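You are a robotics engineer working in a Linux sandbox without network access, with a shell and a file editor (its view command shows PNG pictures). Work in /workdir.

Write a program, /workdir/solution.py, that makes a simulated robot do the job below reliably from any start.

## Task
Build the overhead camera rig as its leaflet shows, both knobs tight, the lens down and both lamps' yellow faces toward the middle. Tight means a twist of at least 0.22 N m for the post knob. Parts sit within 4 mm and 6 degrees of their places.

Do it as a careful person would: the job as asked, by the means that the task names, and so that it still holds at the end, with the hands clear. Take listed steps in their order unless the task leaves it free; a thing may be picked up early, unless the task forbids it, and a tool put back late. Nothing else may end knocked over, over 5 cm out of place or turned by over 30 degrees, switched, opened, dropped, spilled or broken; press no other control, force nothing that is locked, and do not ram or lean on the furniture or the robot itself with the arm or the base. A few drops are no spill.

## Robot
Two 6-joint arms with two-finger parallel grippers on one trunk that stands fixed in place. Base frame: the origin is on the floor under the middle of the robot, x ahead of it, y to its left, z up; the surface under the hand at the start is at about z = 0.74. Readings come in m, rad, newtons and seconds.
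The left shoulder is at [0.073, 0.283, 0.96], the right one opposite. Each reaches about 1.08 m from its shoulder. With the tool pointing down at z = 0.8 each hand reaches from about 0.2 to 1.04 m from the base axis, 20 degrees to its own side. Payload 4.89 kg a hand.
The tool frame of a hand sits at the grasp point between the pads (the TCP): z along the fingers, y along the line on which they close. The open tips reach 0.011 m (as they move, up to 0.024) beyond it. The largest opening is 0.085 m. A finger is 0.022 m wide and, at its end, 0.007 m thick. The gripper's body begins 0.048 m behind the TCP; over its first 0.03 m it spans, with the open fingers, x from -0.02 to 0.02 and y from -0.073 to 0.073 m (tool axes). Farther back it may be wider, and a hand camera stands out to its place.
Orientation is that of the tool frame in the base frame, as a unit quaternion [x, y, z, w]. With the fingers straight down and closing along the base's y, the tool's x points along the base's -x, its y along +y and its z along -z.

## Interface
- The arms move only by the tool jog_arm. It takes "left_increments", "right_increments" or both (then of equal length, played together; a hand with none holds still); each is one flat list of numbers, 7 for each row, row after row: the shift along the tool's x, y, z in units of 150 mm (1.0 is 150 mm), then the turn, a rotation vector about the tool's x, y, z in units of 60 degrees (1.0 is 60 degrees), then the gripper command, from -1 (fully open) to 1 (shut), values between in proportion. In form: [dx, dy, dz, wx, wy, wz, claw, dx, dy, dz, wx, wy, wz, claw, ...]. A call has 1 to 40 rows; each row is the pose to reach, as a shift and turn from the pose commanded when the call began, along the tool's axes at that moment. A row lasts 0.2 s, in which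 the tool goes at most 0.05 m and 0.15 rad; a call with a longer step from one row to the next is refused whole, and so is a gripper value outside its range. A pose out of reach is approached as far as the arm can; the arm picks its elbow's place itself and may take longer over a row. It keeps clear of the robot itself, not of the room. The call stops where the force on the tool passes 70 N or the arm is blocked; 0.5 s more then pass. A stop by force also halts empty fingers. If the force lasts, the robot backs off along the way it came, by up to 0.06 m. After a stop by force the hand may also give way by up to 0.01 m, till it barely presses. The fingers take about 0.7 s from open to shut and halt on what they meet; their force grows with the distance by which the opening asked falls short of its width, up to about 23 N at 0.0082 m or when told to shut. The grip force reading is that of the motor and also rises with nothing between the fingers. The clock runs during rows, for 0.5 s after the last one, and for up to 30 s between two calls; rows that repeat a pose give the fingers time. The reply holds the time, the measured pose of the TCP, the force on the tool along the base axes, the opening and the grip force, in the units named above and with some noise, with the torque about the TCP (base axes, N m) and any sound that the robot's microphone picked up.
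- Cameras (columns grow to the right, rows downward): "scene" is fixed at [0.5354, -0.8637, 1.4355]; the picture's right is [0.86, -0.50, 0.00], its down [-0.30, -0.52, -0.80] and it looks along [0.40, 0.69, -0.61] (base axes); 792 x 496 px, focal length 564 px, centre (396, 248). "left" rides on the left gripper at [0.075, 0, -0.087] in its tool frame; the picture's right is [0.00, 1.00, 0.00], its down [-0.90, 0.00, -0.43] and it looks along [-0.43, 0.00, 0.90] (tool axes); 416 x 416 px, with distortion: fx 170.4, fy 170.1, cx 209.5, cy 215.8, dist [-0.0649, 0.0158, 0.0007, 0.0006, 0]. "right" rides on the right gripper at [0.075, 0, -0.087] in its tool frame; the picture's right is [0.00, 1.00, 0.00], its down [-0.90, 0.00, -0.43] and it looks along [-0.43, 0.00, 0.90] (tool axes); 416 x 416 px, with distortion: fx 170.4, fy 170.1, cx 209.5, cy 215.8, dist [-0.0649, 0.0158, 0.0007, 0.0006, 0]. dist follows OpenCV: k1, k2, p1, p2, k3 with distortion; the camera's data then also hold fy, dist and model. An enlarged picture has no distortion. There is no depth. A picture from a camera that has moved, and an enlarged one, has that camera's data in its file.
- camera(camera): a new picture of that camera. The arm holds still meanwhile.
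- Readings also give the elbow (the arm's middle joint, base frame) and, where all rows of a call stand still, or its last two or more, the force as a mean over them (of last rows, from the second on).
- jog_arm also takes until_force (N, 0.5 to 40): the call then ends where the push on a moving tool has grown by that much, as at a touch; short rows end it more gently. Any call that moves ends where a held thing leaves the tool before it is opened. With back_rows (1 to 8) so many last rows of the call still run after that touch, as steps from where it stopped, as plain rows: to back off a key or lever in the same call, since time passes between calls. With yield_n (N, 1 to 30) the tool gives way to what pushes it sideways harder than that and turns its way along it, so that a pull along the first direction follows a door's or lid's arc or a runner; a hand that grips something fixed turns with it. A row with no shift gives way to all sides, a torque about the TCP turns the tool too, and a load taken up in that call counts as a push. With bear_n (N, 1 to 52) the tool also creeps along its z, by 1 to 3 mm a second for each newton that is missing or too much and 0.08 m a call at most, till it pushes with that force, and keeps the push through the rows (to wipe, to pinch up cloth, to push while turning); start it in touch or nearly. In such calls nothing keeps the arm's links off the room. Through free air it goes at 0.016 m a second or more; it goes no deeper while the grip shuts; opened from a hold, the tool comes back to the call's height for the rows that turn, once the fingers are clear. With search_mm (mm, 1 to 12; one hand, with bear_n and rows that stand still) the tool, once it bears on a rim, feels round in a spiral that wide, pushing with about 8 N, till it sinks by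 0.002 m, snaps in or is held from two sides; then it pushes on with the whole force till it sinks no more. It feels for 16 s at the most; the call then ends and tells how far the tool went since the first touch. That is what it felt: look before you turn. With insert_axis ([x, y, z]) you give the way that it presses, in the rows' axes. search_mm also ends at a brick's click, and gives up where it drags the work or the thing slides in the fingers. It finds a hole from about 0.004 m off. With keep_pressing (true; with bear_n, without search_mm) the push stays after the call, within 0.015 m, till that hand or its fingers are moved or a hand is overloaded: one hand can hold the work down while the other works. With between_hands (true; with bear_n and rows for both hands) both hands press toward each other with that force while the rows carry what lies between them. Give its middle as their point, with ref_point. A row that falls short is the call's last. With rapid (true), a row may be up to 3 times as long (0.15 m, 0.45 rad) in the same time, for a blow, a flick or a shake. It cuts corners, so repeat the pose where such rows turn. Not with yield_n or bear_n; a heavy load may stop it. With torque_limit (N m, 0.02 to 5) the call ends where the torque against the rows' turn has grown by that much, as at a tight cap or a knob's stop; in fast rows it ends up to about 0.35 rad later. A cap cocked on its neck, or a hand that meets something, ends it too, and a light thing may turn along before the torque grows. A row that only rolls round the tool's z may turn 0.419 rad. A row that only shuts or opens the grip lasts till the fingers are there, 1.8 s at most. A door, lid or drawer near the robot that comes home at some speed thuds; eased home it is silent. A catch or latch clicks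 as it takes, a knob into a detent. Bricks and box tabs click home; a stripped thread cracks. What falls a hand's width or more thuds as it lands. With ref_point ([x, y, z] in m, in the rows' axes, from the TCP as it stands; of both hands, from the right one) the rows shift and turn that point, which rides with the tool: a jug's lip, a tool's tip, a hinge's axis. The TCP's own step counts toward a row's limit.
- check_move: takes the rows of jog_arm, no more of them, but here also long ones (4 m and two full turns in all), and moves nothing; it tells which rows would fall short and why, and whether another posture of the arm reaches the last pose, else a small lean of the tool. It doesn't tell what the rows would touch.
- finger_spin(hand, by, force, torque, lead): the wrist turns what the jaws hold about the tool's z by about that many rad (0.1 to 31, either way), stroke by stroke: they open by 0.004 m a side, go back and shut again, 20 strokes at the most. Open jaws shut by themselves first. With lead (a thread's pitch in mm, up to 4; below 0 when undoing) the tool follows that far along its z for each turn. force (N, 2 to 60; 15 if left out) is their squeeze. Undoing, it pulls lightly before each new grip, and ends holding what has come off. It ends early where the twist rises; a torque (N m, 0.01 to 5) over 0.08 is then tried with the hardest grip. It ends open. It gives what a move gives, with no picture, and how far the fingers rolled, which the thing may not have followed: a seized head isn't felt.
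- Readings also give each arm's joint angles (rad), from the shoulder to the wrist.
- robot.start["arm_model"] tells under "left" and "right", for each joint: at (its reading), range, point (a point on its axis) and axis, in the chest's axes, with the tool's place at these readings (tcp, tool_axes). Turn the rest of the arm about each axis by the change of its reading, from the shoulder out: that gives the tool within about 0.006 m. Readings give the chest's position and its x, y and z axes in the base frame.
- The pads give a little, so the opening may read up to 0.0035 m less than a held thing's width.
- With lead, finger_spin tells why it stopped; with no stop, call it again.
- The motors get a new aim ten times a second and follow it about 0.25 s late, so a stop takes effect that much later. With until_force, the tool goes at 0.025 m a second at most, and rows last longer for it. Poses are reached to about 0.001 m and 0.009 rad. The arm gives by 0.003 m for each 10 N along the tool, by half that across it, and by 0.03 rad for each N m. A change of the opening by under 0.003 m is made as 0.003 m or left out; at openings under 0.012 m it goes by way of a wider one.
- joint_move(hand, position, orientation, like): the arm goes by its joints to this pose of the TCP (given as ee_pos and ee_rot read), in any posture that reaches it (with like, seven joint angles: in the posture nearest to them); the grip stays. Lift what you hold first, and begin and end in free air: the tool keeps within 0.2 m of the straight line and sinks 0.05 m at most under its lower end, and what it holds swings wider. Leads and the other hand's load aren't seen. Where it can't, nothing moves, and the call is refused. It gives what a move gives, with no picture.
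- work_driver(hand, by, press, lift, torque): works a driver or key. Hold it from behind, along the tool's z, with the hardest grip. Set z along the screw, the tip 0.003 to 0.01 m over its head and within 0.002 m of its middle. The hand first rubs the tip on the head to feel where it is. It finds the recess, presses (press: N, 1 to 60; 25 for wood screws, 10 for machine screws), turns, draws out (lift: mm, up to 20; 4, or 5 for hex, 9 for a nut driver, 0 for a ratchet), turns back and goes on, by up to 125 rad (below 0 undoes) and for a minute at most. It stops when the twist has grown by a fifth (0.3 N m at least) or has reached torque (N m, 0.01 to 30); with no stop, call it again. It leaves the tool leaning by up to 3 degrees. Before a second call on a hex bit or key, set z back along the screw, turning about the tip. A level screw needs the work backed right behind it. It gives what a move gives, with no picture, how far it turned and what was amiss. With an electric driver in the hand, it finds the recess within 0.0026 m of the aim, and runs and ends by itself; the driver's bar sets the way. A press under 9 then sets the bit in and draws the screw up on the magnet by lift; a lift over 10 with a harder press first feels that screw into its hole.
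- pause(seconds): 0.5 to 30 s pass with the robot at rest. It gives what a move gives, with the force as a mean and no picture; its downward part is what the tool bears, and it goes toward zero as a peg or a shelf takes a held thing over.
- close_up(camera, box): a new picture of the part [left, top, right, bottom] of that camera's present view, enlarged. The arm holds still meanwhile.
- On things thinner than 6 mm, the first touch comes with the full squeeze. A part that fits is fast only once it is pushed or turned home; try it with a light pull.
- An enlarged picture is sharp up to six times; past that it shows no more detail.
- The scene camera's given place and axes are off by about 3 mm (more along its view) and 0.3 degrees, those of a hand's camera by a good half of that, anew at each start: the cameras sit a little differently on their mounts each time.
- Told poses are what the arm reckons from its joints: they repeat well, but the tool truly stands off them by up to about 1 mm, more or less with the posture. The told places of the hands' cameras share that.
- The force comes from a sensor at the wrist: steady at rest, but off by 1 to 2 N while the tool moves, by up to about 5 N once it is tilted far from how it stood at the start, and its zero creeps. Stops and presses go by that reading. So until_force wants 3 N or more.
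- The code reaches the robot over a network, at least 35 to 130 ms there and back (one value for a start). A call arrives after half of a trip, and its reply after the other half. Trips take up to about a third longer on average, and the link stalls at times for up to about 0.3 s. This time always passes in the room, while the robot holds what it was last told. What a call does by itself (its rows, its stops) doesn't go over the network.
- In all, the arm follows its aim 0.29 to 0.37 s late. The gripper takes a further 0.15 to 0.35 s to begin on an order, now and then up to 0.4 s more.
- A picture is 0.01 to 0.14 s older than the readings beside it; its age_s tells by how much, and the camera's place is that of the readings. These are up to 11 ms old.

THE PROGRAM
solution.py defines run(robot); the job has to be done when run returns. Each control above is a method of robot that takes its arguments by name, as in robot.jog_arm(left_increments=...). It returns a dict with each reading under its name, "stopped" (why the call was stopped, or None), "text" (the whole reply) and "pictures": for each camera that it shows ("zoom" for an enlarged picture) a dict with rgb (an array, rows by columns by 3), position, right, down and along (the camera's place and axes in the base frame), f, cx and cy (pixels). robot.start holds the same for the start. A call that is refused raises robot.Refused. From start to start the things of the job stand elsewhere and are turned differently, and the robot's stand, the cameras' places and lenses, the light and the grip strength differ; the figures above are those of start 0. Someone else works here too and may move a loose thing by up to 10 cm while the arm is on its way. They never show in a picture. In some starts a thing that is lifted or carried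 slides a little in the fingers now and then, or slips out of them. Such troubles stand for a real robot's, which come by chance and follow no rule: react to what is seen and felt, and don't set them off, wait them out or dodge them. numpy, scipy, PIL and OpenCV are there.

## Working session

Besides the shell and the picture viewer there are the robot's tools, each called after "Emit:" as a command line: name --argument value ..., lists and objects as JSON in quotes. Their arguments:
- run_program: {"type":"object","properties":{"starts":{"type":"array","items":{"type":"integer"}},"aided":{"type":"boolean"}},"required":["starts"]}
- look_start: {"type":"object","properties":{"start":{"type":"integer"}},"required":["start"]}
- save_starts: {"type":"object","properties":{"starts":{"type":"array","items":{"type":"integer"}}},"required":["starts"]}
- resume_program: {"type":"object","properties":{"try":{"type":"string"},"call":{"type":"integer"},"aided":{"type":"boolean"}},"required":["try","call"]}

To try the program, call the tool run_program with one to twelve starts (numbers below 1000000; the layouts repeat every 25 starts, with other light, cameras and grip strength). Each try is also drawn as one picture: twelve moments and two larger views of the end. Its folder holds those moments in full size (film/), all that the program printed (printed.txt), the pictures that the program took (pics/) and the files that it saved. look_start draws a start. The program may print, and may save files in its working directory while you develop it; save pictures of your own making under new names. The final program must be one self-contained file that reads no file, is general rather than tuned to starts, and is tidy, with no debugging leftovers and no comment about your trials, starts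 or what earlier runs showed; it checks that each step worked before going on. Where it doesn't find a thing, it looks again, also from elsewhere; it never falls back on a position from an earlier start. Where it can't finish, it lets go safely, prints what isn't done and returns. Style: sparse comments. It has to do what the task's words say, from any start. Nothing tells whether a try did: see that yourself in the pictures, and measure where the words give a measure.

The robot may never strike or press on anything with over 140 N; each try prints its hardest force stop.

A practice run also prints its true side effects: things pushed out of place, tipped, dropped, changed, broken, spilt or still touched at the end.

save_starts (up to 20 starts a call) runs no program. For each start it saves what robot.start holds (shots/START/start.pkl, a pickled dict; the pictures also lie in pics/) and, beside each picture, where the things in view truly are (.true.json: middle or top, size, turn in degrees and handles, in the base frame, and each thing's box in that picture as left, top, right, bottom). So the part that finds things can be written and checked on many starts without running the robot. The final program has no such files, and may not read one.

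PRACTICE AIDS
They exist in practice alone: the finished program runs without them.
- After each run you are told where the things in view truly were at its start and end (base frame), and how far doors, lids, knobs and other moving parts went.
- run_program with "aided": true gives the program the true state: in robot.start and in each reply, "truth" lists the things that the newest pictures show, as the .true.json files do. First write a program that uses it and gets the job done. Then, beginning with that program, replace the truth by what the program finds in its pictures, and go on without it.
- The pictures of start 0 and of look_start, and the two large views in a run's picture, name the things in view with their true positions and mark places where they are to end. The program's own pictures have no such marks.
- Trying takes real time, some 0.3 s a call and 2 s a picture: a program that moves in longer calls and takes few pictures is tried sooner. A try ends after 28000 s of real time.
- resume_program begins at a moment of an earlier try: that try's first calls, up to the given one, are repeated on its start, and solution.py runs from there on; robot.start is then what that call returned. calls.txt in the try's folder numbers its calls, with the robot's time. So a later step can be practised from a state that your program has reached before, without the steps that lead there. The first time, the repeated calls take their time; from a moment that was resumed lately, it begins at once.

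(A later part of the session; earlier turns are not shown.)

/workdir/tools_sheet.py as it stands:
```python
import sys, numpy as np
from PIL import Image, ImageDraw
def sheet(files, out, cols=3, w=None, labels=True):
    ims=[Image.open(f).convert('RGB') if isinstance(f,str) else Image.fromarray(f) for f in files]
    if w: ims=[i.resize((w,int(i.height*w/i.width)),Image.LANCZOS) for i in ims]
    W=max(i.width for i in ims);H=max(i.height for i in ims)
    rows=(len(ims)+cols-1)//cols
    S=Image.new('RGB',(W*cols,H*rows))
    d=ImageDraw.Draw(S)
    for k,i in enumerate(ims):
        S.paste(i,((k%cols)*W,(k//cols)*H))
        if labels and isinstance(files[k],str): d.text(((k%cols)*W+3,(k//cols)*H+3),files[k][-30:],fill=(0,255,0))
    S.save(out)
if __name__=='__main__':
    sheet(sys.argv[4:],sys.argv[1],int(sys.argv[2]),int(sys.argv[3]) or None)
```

View /workdir/pics/a.png

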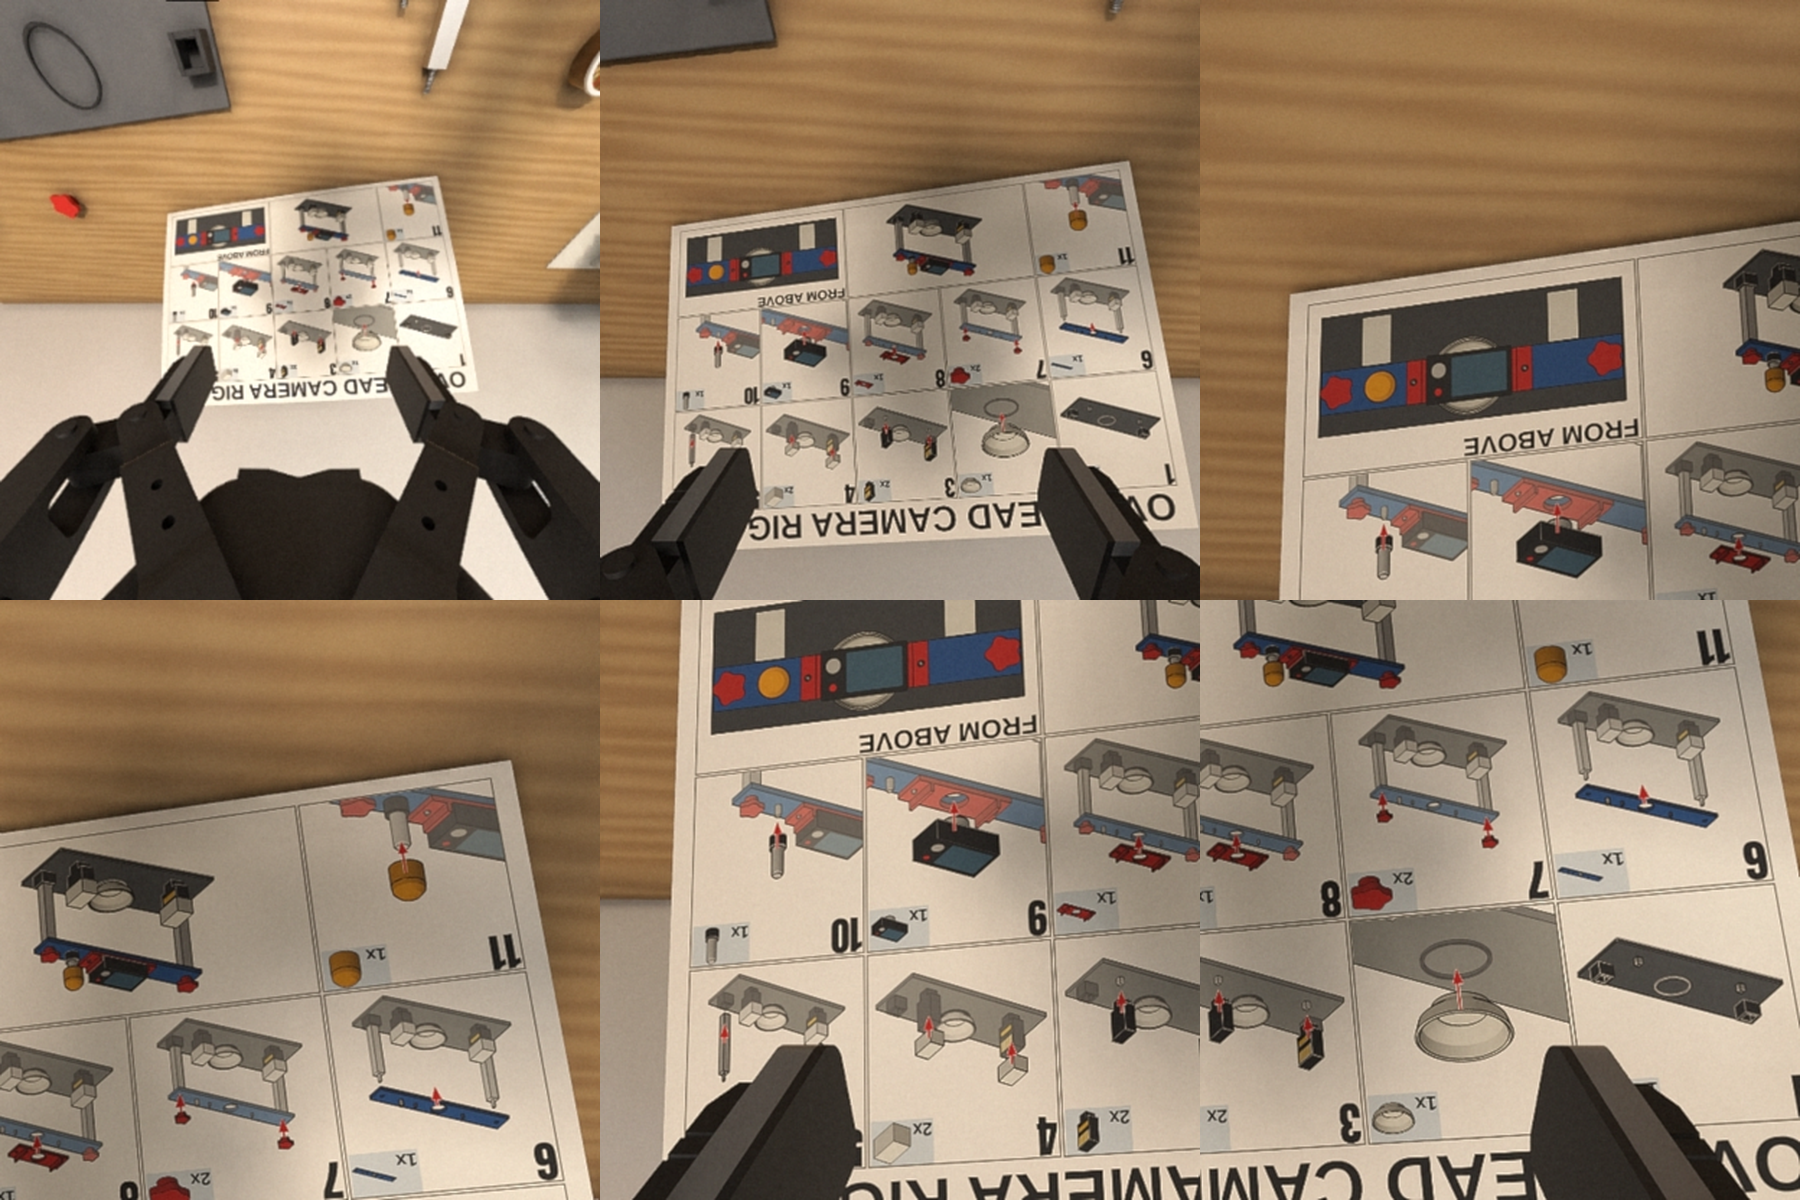

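View /workdir/pics/b.png

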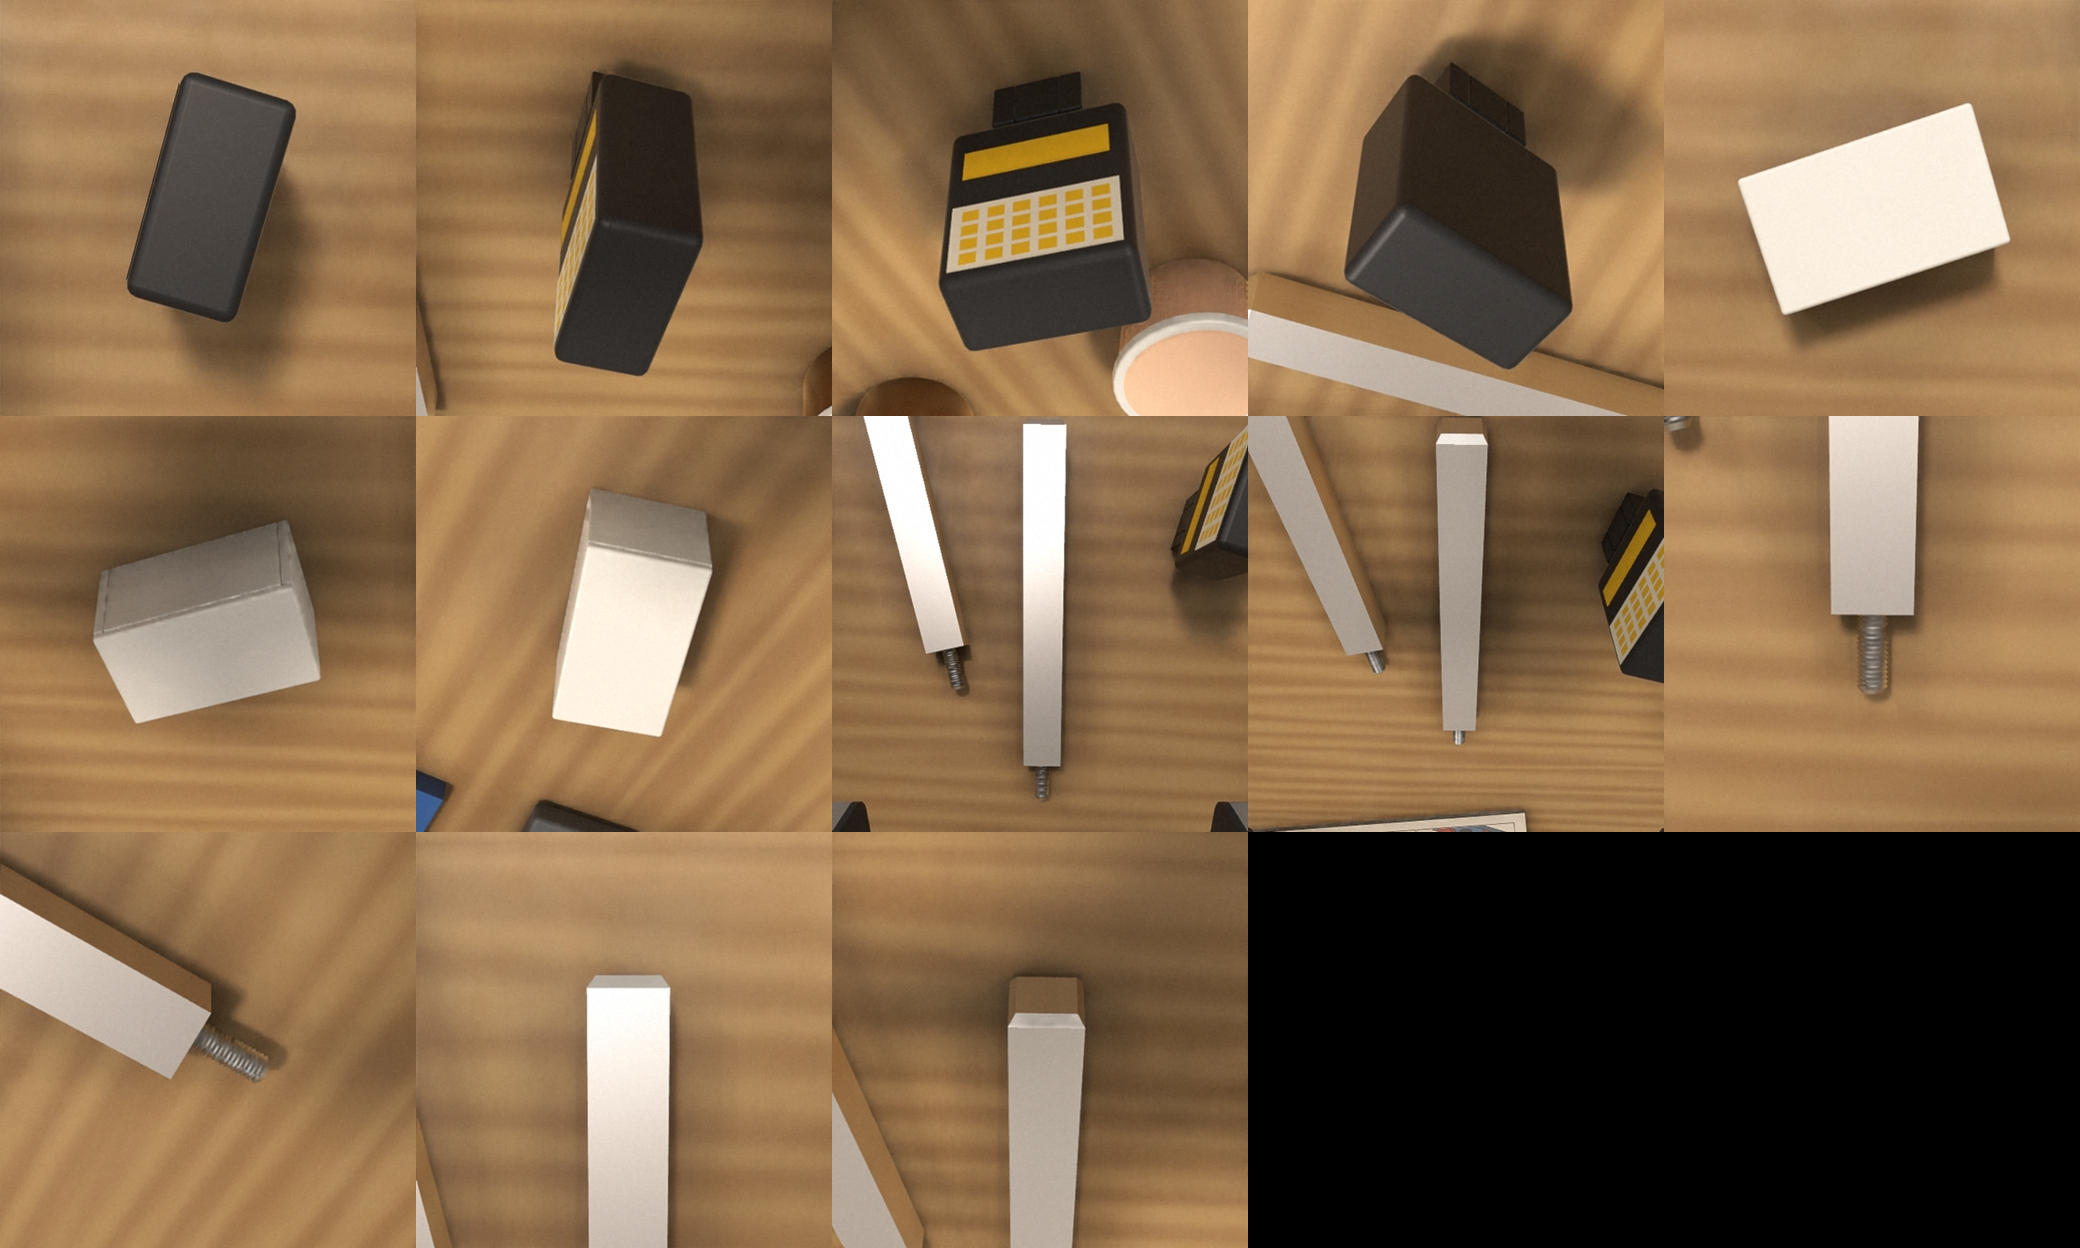

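View /workdir/pics/c.png

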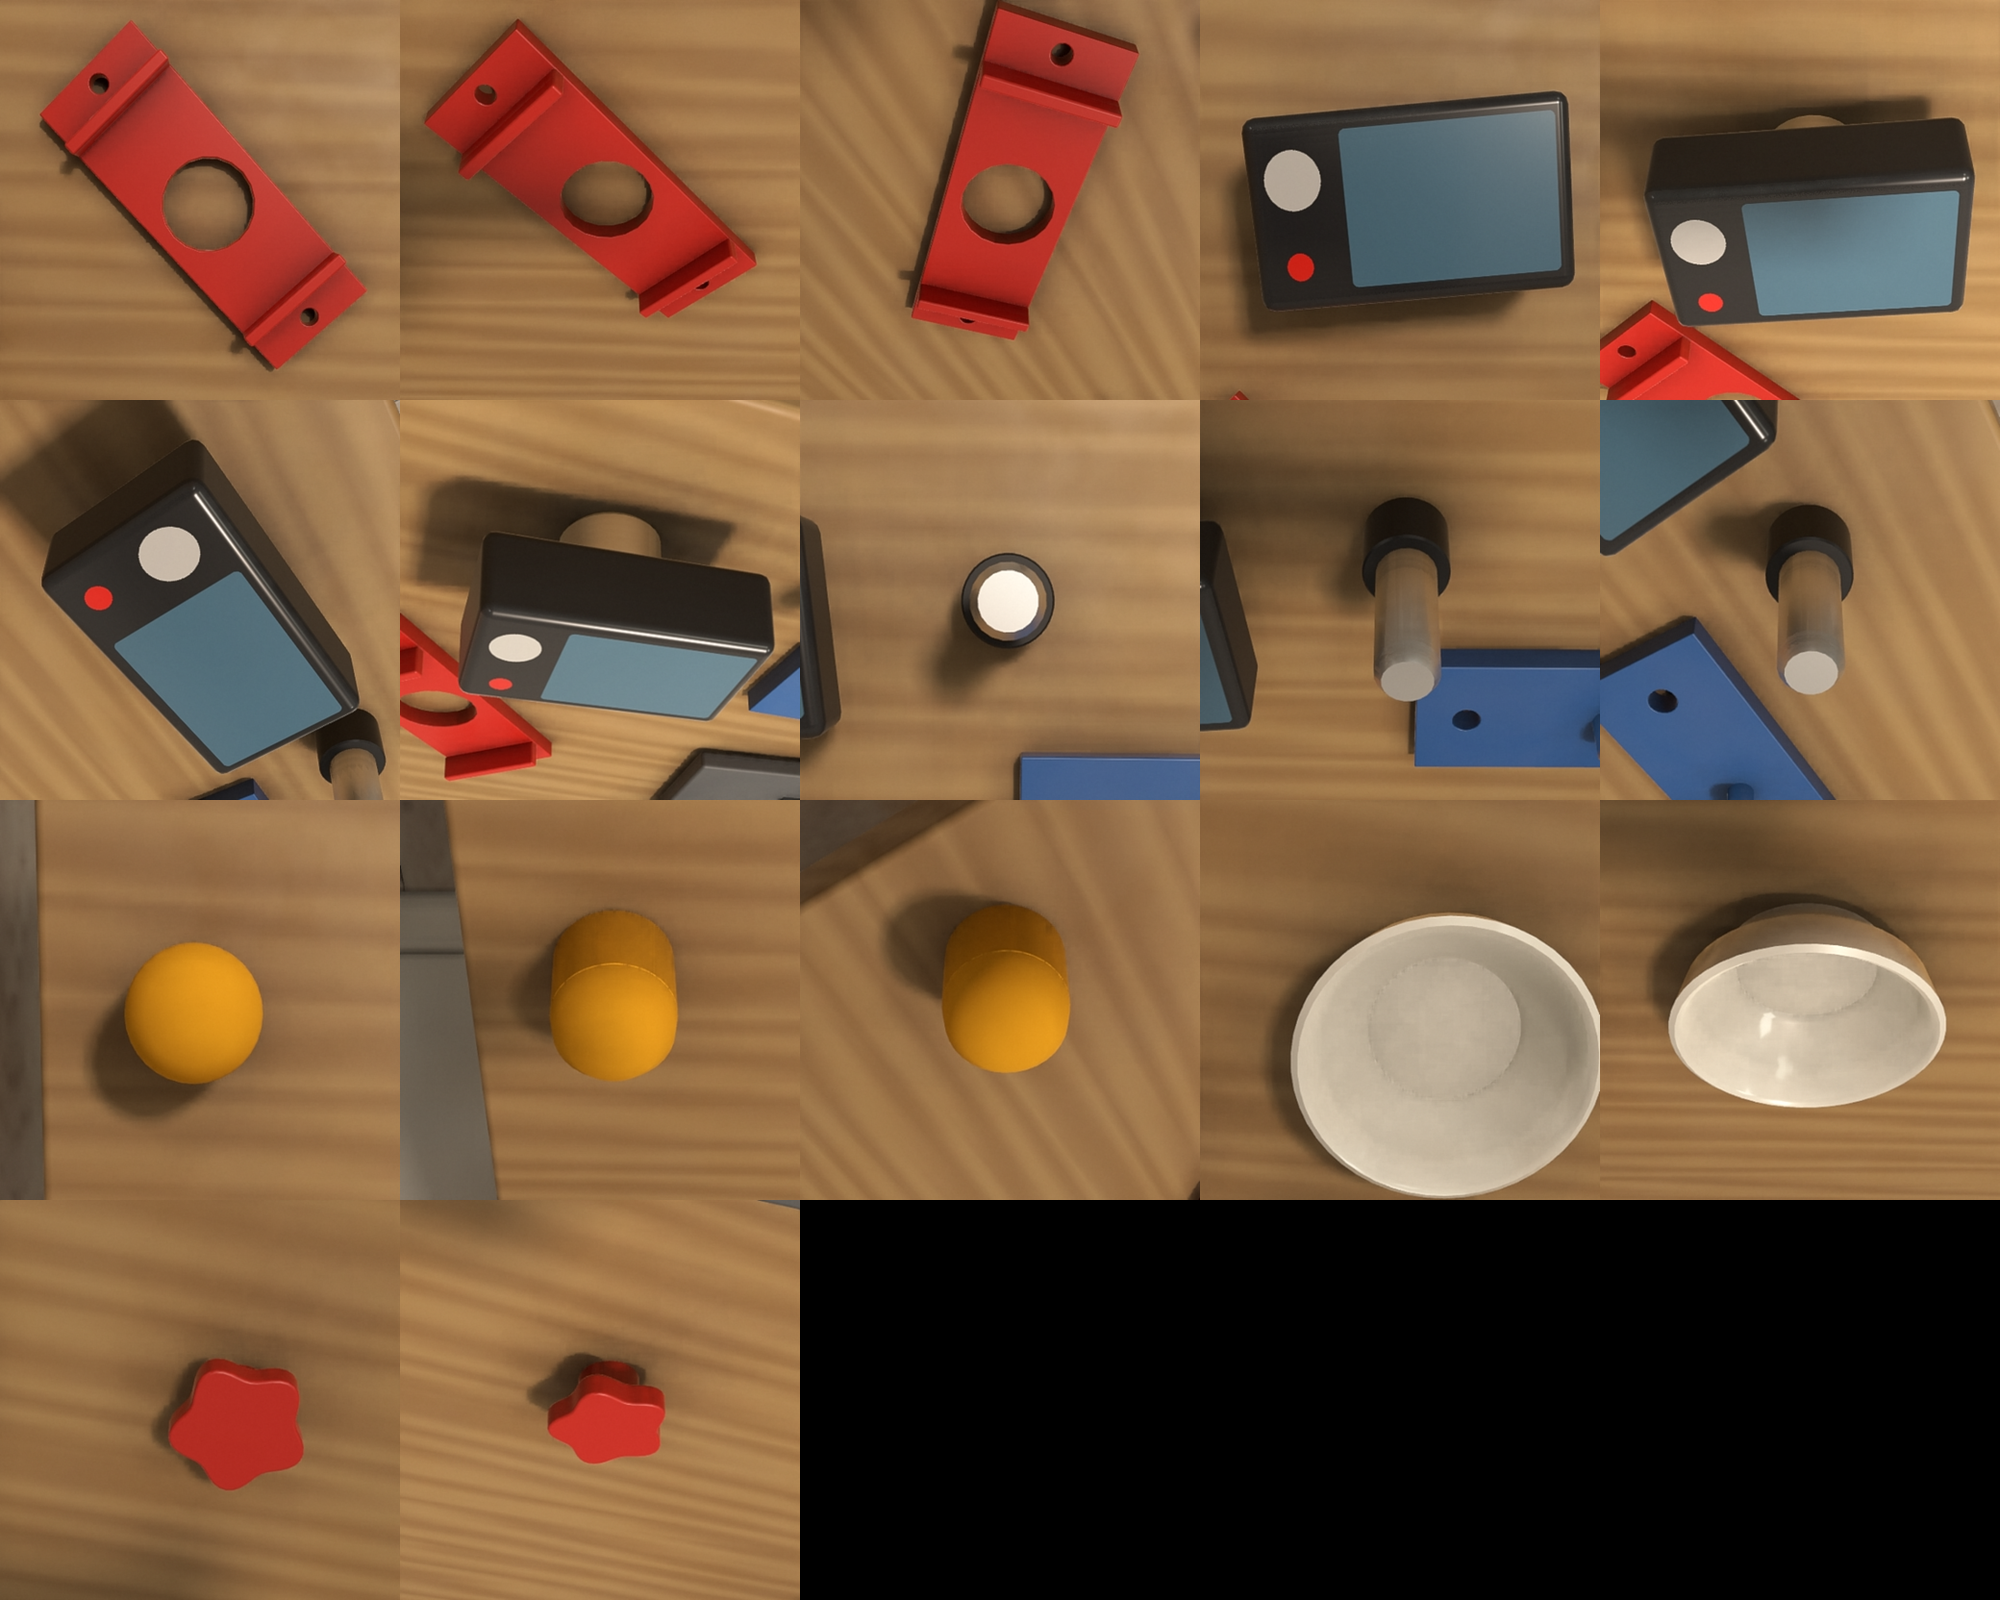

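```bash
cd /workdir; cat > tools_vis.py <<'EOF'
import numpy as np, cv2, pickle
def proj(p,P):
    d=np.asarray(P,float)-p['position']
    z=d@p['along'];x=d@p['right']/z;y=d@p['down']/z
    if 'dist' in p and p['dist'] is not None:
        k1,k2,p1,p2,k3=p['dist'];r=x*x+y*y;g=1+k1*r+k2*r*r+k3*r**3
        x,y=x*g+2*p1*x*y+p2*(r+2*x*x),y*g+p1*(r+2*y*y)+2*p2*x*y
    return np.stack([p['f']*x+p['cx'],p.get('fy',p['f'])*y+p['cy']],-1)
def ortho(p,c,yaw,z,hx,hy,res=0.0002,grid=True,ax=None):
    xs=np.arange(-hx,hx,res);ys=np.arange(hy,-hy,-res)
    X,Y=np.meshgrid(xs,ys)
    u=np.array([np.cos(yaw),np.sin(yaw),0]);v=np.array([-u[1],u[0],0])
    o=np.array([c[0],c[1],z])
    if ax is not None: o,u,v=ax
    P=o+X[...,None]*u+Y[...,None]*v
    uv=proj(p,P).astype(np.float32)
    im=cv2.remap(p['rgb'],uv[...,0],uv[...,1],cv2.INTER_CUBIC)
    if grid:
        ov=im.copy()
        for k in range(-30,31):
            x=int(round((k*0.01+hx)/res));y=int(round((hy-k*0.01)/res))
            col=(0,255,0) if k%5==0 else (0,255,255)
            cv2.line(ov,(x,0),(x,im.shape[0]),col);cv2.line(ov,(0,y),(im.shape[1],y),col)
        im=cv2.addWeighted(im,.75,ov,.25,0)
    return im
EOF
python3 - <<'EOF'
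import pickle, numpy as np
from tools_sheet import sheet
from tools_vis import *
L=pickle.load(open('runs/003_start0/log.pkl','rb'))
def g(im): return (255*(im/255.)**0.6).astype(np.uint8)
ims=[g(ortho(L[i],[0.876,-0.072],np.radians(-85),0.75,0.18,0.08,0.0004)) for i in (42,43,44,45,46,47)]
sheet(ims,'pics/a.png',2)
ims=[g(ortho(L[i],[0.734,-0.086],np.radians(-91),0.748,0.18,0.04,0.0004)) for i in range(36,42)]
sheet(ims,'pics/b.png',2)
EOF
```

```text
(no output)
```

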